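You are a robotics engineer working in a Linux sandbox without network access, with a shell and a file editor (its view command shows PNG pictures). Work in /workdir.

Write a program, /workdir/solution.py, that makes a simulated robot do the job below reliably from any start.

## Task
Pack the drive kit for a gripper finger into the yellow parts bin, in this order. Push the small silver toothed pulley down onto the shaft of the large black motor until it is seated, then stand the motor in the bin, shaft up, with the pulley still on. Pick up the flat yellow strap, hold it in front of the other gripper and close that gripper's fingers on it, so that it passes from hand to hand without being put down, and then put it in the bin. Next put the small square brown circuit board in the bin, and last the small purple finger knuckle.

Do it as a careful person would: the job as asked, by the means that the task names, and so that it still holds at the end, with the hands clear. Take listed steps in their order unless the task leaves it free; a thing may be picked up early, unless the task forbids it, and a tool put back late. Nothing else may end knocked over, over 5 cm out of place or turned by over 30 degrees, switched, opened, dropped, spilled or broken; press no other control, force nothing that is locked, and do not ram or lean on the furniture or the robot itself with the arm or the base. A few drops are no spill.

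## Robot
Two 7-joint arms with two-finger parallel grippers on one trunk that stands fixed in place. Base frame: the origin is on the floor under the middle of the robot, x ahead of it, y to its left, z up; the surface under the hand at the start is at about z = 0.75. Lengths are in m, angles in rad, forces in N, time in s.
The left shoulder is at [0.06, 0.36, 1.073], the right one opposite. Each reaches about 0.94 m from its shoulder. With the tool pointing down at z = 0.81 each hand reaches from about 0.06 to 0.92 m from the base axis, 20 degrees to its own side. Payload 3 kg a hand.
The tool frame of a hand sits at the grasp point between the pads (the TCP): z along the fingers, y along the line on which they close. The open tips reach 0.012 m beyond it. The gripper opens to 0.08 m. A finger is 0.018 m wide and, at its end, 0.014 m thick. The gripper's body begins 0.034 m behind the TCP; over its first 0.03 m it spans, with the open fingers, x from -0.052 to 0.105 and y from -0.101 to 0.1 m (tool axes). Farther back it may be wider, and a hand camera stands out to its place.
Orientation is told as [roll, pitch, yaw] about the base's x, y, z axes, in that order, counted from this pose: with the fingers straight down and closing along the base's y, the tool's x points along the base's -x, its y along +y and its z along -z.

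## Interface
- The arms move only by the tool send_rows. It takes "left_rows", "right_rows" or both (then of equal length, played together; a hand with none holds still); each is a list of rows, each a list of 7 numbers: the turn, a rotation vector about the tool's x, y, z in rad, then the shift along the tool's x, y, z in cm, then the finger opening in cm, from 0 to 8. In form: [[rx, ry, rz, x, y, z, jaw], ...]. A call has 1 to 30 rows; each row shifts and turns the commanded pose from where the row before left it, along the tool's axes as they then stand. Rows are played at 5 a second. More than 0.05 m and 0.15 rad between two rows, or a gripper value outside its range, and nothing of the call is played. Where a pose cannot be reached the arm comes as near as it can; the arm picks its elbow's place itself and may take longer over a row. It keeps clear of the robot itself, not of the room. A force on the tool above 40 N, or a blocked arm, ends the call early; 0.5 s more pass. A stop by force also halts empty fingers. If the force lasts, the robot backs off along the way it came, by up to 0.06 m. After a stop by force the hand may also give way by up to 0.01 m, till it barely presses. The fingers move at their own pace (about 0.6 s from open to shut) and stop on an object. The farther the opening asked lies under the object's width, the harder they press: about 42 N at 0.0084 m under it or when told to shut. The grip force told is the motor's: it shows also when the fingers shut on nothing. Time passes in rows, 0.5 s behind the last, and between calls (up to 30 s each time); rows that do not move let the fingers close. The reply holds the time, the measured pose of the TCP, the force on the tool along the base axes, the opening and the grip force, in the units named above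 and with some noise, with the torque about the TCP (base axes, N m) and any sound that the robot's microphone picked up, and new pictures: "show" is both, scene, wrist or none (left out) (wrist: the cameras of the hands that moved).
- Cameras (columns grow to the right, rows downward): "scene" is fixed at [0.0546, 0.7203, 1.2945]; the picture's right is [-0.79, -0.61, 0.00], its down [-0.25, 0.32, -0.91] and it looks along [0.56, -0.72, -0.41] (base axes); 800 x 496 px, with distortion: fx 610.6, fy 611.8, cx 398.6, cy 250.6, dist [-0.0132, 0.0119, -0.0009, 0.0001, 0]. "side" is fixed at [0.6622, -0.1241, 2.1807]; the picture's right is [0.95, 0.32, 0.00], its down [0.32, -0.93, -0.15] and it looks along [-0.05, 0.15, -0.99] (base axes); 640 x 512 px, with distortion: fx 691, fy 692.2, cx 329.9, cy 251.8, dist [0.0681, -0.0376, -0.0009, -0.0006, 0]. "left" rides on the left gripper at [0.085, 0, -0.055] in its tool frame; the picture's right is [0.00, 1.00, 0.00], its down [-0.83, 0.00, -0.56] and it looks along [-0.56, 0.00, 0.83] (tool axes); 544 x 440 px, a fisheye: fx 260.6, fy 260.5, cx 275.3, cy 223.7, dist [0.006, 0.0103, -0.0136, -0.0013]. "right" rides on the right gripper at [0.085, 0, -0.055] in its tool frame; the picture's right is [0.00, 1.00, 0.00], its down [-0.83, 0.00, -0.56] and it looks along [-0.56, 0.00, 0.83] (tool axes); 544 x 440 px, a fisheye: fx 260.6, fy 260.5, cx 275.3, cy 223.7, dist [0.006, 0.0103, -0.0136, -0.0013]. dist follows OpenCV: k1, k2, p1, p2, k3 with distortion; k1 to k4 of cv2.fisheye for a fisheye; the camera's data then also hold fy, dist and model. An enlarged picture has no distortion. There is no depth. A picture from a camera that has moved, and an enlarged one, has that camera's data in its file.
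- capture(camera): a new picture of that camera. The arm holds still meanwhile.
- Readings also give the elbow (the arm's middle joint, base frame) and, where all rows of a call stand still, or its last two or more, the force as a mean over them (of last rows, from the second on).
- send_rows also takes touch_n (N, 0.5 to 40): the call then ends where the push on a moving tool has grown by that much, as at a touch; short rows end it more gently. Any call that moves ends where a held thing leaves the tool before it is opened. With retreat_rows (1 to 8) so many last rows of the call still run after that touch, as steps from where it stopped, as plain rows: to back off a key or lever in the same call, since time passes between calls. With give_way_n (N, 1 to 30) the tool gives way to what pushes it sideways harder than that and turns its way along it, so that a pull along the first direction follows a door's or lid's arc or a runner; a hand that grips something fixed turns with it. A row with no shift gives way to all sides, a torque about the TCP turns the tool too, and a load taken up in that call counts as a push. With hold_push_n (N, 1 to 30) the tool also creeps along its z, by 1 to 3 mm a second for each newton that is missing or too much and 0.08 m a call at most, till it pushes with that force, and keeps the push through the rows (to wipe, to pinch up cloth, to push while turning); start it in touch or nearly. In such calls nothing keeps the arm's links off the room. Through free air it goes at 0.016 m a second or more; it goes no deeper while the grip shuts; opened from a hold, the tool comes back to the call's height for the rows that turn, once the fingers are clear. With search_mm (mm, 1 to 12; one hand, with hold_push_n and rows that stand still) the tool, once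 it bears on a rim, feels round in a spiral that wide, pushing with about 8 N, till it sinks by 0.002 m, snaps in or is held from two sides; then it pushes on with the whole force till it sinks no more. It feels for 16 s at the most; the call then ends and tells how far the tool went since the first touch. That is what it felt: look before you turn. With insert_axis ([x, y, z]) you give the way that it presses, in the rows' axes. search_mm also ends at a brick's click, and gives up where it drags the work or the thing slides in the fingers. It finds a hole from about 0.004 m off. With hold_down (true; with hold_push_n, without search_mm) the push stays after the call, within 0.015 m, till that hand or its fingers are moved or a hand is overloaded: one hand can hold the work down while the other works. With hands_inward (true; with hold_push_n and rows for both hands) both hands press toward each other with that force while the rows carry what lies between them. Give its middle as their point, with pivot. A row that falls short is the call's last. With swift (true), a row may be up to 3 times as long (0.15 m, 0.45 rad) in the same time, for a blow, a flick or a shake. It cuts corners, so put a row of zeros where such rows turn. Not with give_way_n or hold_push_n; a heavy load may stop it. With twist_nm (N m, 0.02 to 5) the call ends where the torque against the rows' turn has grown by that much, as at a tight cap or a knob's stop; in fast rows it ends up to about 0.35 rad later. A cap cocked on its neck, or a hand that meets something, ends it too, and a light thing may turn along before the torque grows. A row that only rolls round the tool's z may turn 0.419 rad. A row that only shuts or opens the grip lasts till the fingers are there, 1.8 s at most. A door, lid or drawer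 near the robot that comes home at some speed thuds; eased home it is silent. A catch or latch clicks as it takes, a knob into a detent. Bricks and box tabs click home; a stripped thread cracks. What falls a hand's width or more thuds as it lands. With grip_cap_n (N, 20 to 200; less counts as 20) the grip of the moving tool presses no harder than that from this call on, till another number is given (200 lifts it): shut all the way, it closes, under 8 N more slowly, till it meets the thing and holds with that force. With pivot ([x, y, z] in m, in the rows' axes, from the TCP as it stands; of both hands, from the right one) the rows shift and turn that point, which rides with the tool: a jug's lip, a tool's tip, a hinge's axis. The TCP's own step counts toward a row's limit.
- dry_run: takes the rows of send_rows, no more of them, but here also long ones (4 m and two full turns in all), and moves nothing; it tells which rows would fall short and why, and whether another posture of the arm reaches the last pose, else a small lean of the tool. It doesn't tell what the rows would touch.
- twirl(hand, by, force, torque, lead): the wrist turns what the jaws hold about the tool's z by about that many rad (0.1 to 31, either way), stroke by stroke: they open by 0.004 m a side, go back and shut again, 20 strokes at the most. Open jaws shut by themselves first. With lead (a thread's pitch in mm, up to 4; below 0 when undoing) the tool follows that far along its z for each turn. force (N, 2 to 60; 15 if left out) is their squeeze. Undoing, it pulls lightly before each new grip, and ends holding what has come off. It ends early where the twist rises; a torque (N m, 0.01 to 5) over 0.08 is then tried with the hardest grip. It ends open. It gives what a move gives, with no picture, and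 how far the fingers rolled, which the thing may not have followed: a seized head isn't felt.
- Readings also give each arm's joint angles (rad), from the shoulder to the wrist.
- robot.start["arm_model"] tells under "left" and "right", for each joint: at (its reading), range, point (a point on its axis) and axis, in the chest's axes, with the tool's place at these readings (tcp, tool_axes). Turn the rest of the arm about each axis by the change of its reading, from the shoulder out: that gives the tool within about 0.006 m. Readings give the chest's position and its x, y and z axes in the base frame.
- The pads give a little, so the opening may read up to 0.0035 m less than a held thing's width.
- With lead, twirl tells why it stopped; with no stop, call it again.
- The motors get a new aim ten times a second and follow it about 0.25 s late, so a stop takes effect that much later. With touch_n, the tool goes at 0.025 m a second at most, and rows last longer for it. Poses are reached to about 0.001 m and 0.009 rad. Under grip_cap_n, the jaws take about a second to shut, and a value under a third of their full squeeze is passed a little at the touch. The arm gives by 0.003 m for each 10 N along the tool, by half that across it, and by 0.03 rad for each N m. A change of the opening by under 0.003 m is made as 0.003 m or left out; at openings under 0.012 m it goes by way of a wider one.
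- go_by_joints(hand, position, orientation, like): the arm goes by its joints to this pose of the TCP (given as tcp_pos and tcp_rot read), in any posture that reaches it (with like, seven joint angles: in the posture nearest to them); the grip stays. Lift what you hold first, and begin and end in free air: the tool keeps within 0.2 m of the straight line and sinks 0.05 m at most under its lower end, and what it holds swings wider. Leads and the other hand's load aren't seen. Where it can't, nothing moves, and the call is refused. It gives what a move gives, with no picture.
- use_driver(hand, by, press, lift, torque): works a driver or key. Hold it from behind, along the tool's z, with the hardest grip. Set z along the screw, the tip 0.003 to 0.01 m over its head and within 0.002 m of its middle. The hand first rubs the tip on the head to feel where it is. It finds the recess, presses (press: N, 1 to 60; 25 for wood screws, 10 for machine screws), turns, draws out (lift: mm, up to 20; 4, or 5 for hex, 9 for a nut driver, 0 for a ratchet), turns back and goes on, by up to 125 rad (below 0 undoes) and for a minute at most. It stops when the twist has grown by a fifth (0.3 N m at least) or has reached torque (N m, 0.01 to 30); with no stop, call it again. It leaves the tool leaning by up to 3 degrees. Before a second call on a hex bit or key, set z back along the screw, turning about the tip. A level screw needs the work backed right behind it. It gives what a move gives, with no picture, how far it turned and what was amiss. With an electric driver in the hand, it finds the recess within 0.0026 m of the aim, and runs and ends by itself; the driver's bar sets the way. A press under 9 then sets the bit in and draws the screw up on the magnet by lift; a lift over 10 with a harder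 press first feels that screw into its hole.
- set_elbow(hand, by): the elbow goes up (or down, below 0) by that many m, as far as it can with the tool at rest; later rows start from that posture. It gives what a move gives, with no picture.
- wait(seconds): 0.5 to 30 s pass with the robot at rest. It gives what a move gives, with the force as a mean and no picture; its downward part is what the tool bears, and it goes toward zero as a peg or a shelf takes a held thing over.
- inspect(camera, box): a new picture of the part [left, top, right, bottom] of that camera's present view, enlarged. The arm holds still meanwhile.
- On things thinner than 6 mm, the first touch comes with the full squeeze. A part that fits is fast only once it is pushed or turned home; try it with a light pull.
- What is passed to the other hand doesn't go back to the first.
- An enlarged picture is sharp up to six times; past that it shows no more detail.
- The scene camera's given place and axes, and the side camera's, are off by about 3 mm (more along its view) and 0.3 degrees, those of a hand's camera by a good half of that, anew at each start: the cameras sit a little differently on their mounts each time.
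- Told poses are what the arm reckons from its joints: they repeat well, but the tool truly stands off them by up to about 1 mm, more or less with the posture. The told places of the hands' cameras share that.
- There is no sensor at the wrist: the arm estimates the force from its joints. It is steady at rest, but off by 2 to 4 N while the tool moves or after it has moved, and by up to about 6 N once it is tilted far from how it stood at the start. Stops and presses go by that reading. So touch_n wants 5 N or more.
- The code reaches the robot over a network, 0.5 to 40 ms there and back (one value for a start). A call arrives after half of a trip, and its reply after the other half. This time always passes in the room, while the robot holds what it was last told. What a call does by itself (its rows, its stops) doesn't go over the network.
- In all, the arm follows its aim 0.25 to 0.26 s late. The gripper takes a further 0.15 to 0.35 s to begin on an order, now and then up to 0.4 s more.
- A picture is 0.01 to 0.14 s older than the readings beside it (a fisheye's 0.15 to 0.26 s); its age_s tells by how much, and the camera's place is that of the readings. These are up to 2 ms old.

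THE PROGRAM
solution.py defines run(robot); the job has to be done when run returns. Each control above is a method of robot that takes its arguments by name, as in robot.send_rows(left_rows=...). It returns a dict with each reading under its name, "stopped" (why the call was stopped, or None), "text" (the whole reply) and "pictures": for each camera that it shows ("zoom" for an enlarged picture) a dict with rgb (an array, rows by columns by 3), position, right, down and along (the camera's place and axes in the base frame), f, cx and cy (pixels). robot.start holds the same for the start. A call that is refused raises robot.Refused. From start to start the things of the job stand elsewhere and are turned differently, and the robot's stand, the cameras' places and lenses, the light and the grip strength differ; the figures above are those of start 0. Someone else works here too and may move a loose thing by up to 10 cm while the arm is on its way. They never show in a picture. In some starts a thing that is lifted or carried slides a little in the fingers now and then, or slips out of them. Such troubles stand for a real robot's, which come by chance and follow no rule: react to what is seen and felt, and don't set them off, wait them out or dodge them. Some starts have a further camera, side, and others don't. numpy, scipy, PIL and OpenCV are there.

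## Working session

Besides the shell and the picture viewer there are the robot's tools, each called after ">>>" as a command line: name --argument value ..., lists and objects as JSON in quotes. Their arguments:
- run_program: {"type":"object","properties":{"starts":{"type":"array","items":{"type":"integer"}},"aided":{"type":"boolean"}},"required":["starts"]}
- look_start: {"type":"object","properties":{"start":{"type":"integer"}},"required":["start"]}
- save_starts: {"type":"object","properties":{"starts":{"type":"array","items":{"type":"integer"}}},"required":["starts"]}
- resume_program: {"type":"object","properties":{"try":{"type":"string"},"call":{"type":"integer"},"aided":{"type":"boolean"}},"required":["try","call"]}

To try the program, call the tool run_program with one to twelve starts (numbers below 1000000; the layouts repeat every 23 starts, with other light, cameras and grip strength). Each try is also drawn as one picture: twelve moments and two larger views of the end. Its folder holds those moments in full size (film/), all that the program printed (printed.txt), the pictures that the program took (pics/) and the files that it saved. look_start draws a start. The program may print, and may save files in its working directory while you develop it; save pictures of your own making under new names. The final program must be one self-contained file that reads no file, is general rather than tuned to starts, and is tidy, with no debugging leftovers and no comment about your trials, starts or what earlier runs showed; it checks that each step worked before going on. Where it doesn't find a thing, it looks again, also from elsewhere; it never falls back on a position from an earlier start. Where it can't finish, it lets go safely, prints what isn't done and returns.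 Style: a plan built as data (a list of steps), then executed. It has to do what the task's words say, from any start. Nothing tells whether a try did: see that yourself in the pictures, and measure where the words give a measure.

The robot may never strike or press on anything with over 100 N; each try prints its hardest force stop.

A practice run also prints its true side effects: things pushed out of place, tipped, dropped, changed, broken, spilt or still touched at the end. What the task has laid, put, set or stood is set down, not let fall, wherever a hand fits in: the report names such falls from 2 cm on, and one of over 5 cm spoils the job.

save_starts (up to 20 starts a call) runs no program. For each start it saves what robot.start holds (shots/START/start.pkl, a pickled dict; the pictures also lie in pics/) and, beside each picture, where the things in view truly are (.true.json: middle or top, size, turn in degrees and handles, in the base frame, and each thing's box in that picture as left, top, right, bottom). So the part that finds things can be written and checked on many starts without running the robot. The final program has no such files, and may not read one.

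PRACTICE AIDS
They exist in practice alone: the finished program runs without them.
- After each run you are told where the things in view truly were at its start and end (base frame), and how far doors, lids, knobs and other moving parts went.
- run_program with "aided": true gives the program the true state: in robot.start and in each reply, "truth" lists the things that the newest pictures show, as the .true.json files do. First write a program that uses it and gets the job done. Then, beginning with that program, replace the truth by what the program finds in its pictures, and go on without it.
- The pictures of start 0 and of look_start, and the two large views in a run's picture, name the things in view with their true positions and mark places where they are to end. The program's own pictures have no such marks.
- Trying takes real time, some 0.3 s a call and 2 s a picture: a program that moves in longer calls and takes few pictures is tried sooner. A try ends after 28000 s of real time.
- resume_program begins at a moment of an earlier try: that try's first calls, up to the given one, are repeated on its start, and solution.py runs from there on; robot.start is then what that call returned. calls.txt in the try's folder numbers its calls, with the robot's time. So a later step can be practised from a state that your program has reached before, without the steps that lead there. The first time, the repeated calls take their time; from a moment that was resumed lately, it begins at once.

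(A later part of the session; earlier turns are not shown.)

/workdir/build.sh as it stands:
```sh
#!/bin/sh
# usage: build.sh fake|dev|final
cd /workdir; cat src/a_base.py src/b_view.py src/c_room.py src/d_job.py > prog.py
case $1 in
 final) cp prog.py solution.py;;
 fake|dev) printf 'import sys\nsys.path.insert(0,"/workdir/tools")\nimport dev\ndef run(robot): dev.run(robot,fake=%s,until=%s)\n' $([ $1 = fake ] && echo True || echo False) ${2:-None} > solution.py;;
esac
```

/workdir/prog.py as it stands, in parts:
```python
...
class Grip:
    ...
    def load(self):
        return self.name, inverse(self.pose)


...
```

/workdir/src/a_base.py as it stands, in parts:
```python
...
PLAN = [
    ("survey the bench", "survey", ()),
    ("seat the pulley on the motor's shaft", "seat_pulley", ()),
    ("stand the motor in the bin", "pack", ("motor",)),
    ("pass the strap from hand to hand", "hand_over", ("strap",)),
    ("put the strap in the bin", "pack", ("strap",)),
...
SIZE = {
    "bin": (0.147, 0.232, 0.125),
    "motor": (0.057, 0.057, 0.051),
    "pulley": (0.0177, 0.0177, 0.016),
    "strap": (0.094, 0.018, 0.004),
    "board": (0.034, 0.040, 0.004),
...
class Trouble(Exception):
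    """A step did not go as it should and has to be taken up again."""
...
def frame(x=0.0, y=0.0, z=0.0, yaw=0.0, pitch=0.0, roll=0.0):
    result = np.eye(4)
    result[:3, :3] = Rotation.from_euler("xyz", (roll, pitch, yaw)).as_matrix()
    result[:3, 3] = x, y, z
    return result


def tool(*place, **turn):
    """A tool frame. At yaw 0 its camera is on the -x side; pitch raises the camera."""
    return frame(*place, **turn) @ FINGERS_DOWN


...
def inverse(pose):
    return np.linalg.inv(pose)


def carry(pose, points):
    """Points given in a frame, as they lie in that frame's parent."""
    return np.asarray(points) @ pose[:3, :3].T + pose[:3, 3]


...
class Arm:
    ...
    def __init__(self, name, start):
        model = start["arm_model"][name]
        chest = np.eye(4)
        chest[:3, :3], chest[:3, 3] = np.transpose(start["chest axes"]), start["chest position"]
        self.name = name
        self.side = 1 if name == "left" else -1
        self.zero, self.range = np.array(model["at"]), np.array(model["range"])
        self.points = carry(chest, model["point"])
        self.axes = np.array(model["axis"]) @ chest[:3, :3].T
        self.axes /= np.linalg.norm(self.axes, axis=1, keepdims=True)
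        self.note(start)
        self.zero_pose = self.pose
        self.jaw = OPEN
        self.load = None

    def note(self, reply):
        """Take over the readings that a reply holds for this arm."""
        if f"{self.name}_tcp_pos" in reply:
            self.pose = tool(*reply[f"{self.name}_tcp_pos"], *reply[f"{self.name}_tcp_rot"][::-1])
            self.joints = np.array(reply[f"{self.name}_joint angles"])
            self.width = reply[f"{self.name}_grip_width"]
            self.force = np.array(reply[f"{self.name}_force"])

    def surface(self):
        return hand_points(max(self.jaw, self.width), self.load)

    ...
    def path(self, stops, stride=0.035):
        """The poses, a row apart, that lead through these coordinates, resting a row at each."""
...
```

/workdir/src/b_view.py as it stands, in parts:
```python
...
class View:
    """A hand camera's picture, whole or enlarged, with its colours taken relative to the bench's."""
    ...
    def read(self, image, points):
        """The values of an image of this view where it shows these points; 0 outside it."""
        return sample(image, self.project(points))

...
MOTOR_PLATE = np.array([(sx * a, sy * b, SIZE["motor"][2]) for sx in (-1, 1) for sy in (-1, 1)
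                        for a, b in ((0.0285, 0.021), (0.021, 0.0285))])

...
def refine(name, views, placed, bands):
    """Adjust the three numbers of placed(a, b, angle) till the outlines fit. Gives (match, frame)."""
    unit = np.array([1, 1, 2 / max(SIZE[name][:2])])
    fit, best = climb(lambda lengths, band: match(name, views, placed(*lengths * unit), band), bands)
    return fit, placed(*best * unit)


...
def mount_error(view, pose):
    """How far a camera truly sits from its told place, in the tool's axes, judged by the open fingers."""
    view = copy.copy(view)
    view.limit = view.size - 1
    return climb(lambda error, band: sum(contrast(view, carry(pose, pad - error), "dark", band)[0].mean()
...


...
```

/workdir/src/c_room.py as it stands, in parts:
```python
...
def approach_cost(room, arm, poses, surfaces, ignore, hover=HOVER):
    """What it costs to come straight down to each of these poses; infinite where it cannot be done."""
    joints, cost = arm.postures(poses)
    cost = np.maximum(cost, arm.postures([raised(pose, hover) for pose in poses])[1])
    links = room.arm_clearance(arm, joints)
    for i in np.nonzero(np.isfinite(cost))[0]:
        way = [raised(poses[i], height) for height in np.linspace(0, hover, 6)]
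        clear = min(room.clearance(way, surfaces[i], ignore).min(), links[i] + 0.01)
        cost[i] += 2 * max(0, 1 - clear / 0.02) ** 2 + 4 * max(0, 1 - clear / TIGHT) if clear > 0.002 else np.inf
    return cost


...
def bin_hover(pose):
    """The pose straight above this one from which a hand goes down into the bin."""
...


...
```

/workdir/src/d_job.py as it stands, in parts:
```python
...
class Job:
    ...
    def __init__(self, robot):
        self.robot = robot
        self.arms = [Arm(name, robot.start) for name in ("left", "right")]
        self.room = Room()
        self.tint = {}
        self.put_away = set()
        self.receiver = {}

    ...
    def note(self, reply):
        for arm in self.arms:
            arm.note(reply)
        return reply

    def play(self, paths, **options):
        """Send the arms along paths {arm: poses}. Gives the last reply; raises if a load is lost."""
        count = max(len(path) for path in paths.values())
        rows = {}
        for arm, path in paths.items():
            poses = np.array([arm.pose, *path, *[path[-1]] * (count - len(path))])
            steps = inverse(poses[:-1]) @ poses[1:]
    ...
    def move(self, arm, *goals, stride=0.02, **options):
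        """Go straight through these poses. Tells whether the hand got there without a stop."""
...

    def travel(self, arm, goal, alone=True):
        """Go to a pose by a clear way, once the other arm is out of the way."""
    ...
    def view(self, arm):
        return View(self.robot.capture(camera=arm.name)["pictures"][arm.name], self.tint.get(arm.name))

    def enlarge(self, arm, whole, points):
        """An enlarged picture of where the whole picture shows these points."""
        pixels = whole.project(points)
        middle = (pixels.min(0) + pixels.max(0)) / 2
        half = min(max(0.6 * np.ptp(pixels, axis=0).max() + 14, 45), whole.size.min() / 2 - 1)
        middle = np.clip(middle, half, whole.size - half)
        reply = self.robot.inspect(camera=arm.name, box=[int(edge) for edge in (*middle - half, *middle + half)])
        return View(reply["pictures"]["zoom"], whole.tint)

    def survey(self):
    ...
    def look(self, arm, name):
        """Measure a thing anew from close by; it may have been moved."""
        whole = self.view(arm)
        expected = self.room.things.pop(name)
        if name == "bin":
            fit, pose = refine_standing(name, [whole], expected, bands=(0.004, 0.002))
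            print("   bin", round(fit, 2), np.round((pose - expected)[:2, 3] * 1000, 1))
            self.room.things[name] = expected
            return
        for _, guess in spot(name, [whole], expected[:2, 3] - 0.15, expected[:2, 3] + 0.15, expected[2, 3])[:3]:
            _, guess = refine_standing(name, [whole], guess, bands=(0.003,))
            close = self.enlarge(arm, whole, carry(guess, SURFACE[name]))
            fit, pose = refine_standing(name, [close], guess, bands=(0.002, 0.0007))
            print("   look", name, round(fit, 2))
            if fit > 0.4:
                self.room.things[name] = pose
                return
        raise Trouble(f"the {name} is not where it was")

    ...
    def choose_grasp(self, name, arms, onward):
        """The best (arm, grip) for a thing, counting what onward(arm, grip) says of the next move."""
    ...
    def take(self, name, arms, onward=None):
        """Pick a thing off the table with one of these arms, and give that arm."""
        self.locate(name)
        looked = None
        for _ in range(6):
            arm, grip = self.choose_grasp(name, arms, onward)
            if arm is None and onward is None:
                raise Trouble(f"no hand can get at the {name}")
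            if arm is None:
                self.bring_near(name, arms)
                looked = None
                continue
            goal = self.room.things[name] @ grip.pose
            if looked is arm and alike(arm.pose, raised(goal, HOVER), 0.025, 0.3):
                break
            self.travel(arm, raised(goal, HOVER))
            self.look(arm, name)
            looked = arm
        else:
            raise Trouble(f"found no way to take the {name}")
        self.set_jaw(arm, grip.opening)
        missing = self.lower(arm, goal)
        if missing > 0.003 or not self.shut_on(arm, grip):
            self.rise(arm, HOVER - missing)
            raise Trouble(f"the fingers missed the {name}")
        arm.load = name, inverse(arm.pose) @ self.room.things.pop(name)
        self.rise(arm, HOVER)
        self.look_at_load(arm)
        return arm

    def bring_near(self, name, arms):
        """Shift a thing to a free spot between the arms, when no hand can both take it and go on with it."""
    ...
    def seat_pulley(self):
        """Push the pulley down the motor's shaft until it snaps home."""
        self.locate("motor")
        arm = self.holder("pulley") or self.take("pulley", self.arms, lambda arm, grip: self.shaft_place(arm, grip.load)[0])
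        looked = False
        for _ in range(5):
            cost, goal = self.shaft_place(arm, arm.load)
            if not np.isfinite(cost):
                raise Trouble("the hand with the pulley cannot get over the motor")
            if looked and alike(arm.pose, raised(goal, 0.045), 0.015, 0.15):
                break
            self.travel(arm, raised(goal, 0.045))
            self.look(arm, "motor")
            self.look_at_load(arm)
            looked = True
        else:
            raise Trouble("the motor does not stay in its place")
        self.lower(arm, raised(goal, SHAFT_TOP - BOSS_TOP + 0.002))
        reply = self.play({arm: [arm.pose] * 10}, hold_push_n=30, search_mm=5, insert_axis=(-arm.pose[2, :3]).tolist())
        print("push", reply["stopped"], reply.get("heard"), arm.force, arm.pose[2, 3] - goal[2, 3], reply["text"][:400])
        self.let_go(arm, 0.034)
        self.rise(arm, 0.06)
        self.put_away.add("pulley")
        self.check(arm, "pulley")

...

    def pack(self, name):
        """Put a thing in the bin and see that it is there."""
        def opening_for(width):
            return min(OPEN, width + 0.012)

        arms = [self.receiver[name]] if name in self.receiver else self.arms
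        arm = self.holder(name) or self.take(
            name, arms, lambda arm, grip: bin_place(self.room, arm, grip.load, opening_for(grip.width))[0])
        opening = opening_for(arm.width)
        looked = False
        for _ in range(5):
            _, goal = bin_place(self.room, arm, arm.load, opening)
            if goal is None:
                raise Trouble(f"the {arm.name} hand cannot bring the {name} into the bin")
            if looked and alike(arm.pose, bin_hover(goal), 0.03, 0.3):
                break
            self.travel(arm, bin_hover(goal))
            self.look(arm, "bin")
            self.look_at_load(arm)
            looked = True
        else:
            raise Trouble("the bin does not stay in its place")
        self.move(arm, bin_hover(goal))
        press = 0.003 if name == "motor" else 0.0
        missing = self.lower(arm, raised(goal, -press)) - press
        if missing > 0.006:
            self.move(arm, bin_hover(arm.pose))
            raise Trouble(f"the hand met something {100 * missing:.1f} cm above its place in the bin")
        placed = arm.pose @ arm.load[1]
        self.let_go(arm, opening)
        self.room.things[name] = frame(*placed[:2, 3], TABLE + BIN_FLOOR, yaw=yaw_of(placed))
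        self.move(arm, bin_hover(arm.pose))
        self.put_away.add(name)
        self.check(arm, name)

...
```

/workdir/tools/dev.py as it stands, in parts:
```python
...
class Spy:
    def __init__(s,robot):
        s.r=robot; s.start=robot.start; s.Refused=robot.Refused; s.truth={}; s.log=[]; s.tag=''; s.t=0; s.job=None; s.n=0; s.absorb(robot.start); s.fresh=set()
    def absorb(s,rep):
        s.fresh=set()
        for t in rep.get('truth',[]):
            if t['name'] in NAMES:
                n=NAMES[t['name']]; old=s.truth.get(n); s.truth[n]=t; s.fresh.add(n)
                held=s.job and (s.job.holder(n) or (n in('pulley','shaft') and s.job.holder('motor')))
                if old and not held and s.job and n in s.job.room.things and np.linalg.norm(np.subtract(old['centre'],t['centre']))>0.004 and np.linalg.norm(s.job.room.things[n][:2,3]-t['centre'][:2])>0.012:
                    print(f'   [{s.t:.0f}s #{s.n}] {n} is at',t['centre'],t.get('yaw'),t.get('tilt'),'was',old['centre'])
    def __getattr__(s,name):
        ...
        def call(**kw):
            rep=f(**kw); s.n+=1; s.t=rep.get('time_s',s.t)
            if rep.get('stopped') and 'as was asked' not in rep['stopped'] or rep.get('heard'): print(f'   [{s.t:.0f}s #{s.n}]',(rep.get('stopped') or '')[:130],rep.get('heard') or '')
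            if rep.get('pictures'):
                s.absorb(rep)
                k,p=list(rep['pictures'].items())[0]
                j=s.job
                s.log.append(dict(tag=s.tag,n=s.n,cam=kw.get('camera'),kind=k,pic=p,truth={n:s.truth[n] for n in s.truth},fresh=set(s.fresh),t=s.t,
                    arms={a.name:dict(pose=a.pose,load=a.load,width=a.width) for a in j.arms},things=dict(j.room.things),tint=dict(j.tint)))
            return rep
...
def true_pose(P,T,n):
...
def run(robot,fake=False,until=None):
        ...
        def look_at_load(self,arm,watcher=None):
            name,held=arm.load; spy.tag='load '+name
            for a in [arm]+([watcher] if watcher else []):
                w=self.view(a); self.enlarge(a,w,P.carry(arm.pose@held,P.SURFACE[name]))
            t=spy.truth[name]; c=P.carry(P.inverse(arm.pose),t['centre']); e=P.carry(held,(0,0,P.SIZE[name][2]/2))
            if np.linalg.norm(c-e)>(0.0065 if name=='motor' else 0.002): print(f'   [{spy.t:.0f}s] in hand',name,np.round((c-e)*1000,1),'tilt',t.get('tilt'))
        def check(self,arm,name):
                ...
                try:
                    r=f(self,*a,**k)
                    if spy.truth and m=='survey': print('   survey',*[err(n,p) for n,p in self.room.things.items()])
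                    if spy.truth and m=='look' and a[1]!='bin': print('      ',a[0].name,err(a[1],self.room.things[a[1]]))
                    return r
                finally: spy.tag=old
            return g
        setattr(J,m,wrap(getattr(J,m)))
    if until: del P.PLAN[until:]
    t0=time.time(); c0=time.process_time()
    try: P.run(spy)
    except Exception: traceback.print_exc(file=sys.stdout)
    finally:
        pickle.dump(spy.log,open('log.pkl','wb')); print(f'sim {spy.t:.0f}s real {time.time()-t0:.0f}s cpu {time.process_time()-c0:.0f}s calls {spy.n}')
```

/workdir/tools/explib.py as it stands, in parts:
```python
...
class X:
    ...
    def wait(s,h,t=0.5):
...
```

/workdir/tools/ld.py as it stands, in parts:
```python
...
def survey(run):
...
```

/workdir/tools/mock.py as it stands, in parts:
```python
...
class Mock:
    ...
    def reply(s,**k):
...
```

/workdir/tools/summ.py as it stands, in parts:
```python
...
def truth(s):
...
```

```bash
cd /workdir; sed -i 's/for a, b in ((0.0285, 0.021), (0.021, 0.0285))/for a, b in ((0.0277, 0.0195), (0.0195, 0.0277))/' src/b_view.py; ./build.sh fake; cat > tools/f6.py <<'E'
import sys; sys.path.insert(0,'/workdir/tools')
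from ld import *
np.set_printoptions(suppress=True,precision=1,linewidth=150)
for run in sys.argv[1:]:
    log=pickle.load(open(f'/workdir/runs/{run}/log.pkl','rb')); M={}
    for h in('left','right'): M[h]=np.median([P.mount_error(P.View(e['pic']),e['arms'][h]['pose']) for e in log[:16] if e['cam']==h],0)
    for k,(e,z) in enumerate(zip(log,log[1:])):
        if e['tag'].startswith('load') and z['kind']=='zoom' and z['tag']==e['tag']:
            n=e['tag'].split()[1]; h=e['cam']; o=[a for a in e['arms'] if e['arms'][a]['load'] and e['arms'][a]['load'][0]==n][0]
            pose=e['arms'][o]['pose']; held=e['arms'][o]['load'][1]; t=z['truth'][n]
            v=P.View(z['pic'],e['tint'][h],e['arms'][h]['pose'][:3,:3]@M[h]); mid=(0,0,P.SIZE[n][2]/2)
            c=np.array(t['centre'])
            if n=='motor': c=P.carry(dev.true_pose(P,z['truth'],n),mid)
            tr=P.carry(P.inverse(pose),c)-P.carry(held,mid)
            f,p=P.refine(n,[v],lambda x,zz,a:pose@P.frame(x,0,zz,pitch=a)@held,(.004,.002,.0007))
            new=P.inverse(pose)@p; d=new@P.inverse(held)
            print(run[4:],k,n,h[0],'true',tr*1000,t.get('tilt'),'fit',round(f,2),(P.carry(new,mid)-P.carry(held,mid))*1000,round(np.degrees(np.arctan2(d[0,2],d[0,0])),1))
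E
python tools/f6.py 012_start50 012_start51; python - <<'E'
import pickle
l=pickle.load(open('/workdir/runs/012_start51/log.pkl','rb')); print(l[42]['truth']['strap'])
E
```

```text
start50 18 pulley r true [ 0.3  1.1 -0.2] 0 fit 0.48 [12.9  0.  -9.1] 4.7
start50 22 pulley r true [0.7 0.4 0. ] 0 fit 0.46 [ 14.2   0.  -10. ] 4.8
start50 28 motor l true [-4.  -0.2 -0.1] 0 fit 0.36 [ 1.8 -0.   0.2] 1.6
start50 31 motor l true [-3.6 -0.5  0.5] 0 fit 0.47 [-0.8  0.   0.4] 1.1
start50 37 strap r true [ 0.4  0.2 -0.2] 0 fit 0.39 [ 5.  -0.  -5.4] 4.3
start50 39 strap r true [ 0.4  0.8 -0.3] 90 fit 0.63 [-0.7 -0.   3.1] -0.7
start50 41 strap l true [ 0.4  0.8 -0.3] 90 fit 0.42 [ -8.3   0.  -13.8] 6.9
start50 44 strap l true [ 0.8 -0.5 -0. ] 159 fit 0.27 [ 5.9 -0.  -2.7] 2.6
start50 50 board l true [-1.3 -0.  -0.2] 0 fit 0.37 [-0.8  0.  -0.2] 6.8
start50 53 board l true [-1.4 -0.8  0.2] 25 fit 0.62 [-1.8  0.   1.7] 5.2
start50 59 knuckle l true [-0.8 -0.2 -0.2] 1 fit 0.35 [0.1 0.  1.6] 16.1
start50 62 knuckle l true [-0.2  0.3  0.1] 15 fit 0.21 [-1.9 -0.   2.4] -0.1
start51 18 pulley r true [-3.1 -0.9 -0.6] 0 fit 0.56 [ 6.5  0.  -5.8] 2.7
start51 22 pulley r true [-3.5 -0.8  0.8] 0 fit 0.4 [-2.  -0.   0.2] 1.5
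start51 28 motor l true [-0.4  0.3 -0.3] 0 fit 0.61 [-0.3 -0.   1.6] 0.6
start51 31 motor l true [-0.9  0.9 -0.1] 0 fit 0.17 [2.4 0.  1.6] 2.2
start51 37 strap r true [-1.6 -0.2  0.4] 0 fit 0.36 [ 6.6  0.  -6.1] 4.0
start51 39 strap r true [-0.7  0.  -0.4] 90 fit 0.14 [-7.5  0.  14.9] 11.7
start51 41 strap l true [-0.7  0.  -0.4] 90 fit 0.42 [-11.3   0.   16. ] 7.9
start51 44 strap l true [0.9 0.1 0.8] 159 fit 0.33 [ 0.4 -0.   0.9] -0.8
start51 50 board l true [-1.4  0.1  0.4] 0 fit 0.47 [-0.9 -0.  -1.9] 6.5
start51 53 board l true [-0.9 -0.2 -0.5] 16 fit 0.62 [-6.2 -0.   0.9] 4.0
start51 59 knuckle l true [-2.  -0.1 -0.3] 0 fit 0.24 [0.2 0.  1.2] 15.5
start51 62 knuckle l true [-0.8 -0.6 -0.6] 21 fit 0.51 [-2.2 -0.   1.3] 15.2
{'name': 'yellow motor strap', 'centre': [0.48, -0.003, 1.021], 'size': [0.094, 0.018, 0.004], 'yaw': -73.0, 'tilt': 90, 'foot_top_z': [0.974, 1.068]}
```

```bash
cd /workdir; python - <<'E'
s=open('src/d_job.py').read()
s=s.replace('''        self.tint = {}
''','')
s=s.replace('''        return View(self.robot.capture(camera=arm.name)["pictures"][arm.name], self.tint.get(arm.name))
''','''        self.note(self.robot.wait(seconds=0.5))
        return View(self.robot.capture(camera=arm.name)["pictures"][arm.name], arm.tint, arm.pose[:3, :3] @ arm.mount)
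''')
s=s.replace('''        return View(reply["pictures"]["zoom"], whole.tint)
''','''        return View(reply["pictures"]["zoom"], whole.tint, arm.pose[:3, :3] @ arm.mount)
''')
s=s.replace('''            for arm in self.arms:
                views[arm].append(self.view(arm))
        self.tint = {arm.name: np.median([view.tint for view in views[arm]], 0) for arm in self.arms}
        views = [view for arm in self.arms for view in views[arm]]
''','''            for arm in self.arms:
                views[arm].append((self.view(arm), arm.pose))
        for arm in self.arms:
            if arm.tint is None:
                arm.tint = np.median([view.tint for view, _ in views[arm]], 0)
                arm.mount = np.median([mount_error(view, pose) for view, pose in views[arm]], 0)
                for view, pose in views[arm]:
                    view.position += pose[:3, :3] @ arm.mount
        views = [view for arm in self.arms for view, _ in views[arm]]
''')
s=s.replace('''            if arm is None and onward is None:
                raise Trouble(f"no hand can get at the {name}")
            if arm is None:
                self.bring_near(name, arms)
                looked = None
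                continue
''','''            if arm is None:
                if onward and self.choose_grasp(name, arms, None)[0]:
                    self.bring_near(name, arms)
                elif name == "pulley":
                    self.bring_near("motor", self.arms)
                else:
                    raise Trouble(f"no hand can get at the {name}")
                looked = None
                continue
''')
s=s.replace('''        print("push", reply["stopped"], reply.get("heard"), arm.force, arm.pose[2, 3] - goal[2, 3], reply["text"][:400])
''','''        print("push", reply.get("heard"), round(arm.pose[2, 3] - goal[2, 3], 4))
''')
s=s.replace('''            print("   bin", round(fit, 2), np.round((pose - expected)[:2, 3] * 1000, 1))
''','')
s=s.replace('''            print("   look", name, round(fit, 2))
''','')
s=s.replace('''        self.move(arm, bin_hover(goal))
        press =''','''        self.travel(arm, bin_hover(goal))
        press =''')
s=s.replace('''        self.move(arm, bin_hover(arm.pose))
        self.put_away.add(name)
''','''        self.move(arm, bin_hover(arm.pose))
        self.put_away.add(name)
        self.travel(arm, self.bin_lookout(arm))
''')
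s=s.replace('''    def pack(self, name):''','''    def bin_lookout(self, arm):
        """A pose from which the hand's camera sees all of the bin's floor."""
        poses = [self.room.things["bin"] @ frame(yaw=yaw) @ tool(x, y, z, pitch=pitch) for yaw in (0, np.pi) for y in (0, -0.04, 0.04)
                 for x, z, pitch in ((0.055, 0.19, 0.3), (0.075, 0.20, 0.0), (0.04, 0.20, 0.0))]
        costs = approach_cost(self.room, arm, poses, [arm.surface()] * len(poses), (), 0.0)
        costs += [Rotation.from_matrix((inverse(arm.pose) @ pose)[:3, :3]).magnitude() for pose in poses]
        return poses[np.argmin(costs + 0.1 * (np.arange(len(poses)) % 9))]

    def pack(self, name):''')
open('src/d_job.py','w').write(s)
s=open('src/a_base.py').read()
s=s.replace('''        self.load = None

''','''        self.load = None
        self.tint, self.mount = None, np.zeros(3)

''')
open('src/a_base.py','w').write(s)
s=open('src/c_room.py').read()
s=s.replace("if clear > 0.002 else np.inf","if clear > 0.003 else np.inf")
open('src/c_room.py','w').write(s)
s=open('tools/dev.py').read()
s=s.replace('''tint=dict(j.tint)))''','''tint={a.name:a.tint for a in j.arms},mount={a.name:a.mount for a in j.arms}))''')
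s=s.replace('''            if rep.get('pictures'):
                s.absorb(rep)''','''            if 'truth' in rep: s.absorb(rep)
            s.trace.append(dict(n=s.n,t=s.t,call=name,rows=len(kw.get('left_rows') or kw.get('right_rows') or []),rep={k:v for k,v in rep.items() if k not in('pictures','truth')},truth={n:s.truth[n] for n in s.fresh},loads={a.name:a.load for a in s.job.arms}))
            if rep.get('pictures'):''')
s=s.replace("s.log=[];","s.log=[]; s.trace=[];")
s=s.replace("pickle.dump(spy.log,open('log.pkl','wb'));","pickle.dump(spy.log,open('log.pkl','wb')); pickle.dump(spy.trace,open('trace.pkl','wb'));")
s=s.replace("if rep.get('stopped') and 'as was asked' not in rep['stopped'] or rep.get('heard'):","if rep.get('stopped') and 'as was asked' not in rep['stopped'] and 'bears again' not in rep['stopped'] or rep.get('heard') not in(None,'snap'):")
s=s.replace('''    if until: del P.PLAN[until:]''','''    if until: del P.PLAN[until:]
    import builtins; full=open('full.txt','w',buffering=1)
    def pr(*a,**k):
        t=' '.join(map(str,a)); full.write(f'[{spy.t:.0f}s #{spy.n}] {t}\\n')
        if not t.startswith(('done','   survey','      ','   check')): builtins.print(f'#{spy.n}',t.strip())
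    P.print=pr; globals()['print']=pr''')
s=s.replace("print(f'   [{s.t:.0f}s #{s.n}] {n} is at'","print(f'{n} is at'").replace("print(f'   [{s.t:.0f}s #{s.n}]',(rep","print((rep").replace("print(f'   [{spy.t:.0f}s] in hand'","print(f'in hand'")
open('tools/dev.py','w').write(s)
E
./build.sh fake; export OMP_NUM_THREADS=1; python tools/mock.py -1 15 17 & python tools/mock.py -1 0 8; wait
```

```text
15  247s cpu 57s RELAY motorpush snap -0.0005 motor l (-24,-12) f-3; reset left strap r (13,-61) f1; board l (38,-58) f15; knuckle l (42,-67) f17; reset left
0  250s cpu 63s push snap -0.0005 [motor clear 30 pitch 16] motor l (-30,-12) f-3; reset right strap l (7,-61) f1; RELAY board [board clear 5 pitch 0] board l (38,-58) f15; [knuckle clear 19 pitch -12] knuckle l (38,-29) f16; reset left
8  209s cpu 32s push snap -0.0005 [motor clear 27 pitch 16] motor r (15,-40) f-3; reset right strap l (-12,-85) f40; reset left board r (-37,-57) f20; knuckle l (-42,-21) f18;
17  238s cpu 62s RELAY motorpush snap -0.0005 motor l (-24,-12) f-3; strap r (10,-61) f1; board l (38,-58) f15; knuckle l (42,-67) f17; reset left
```

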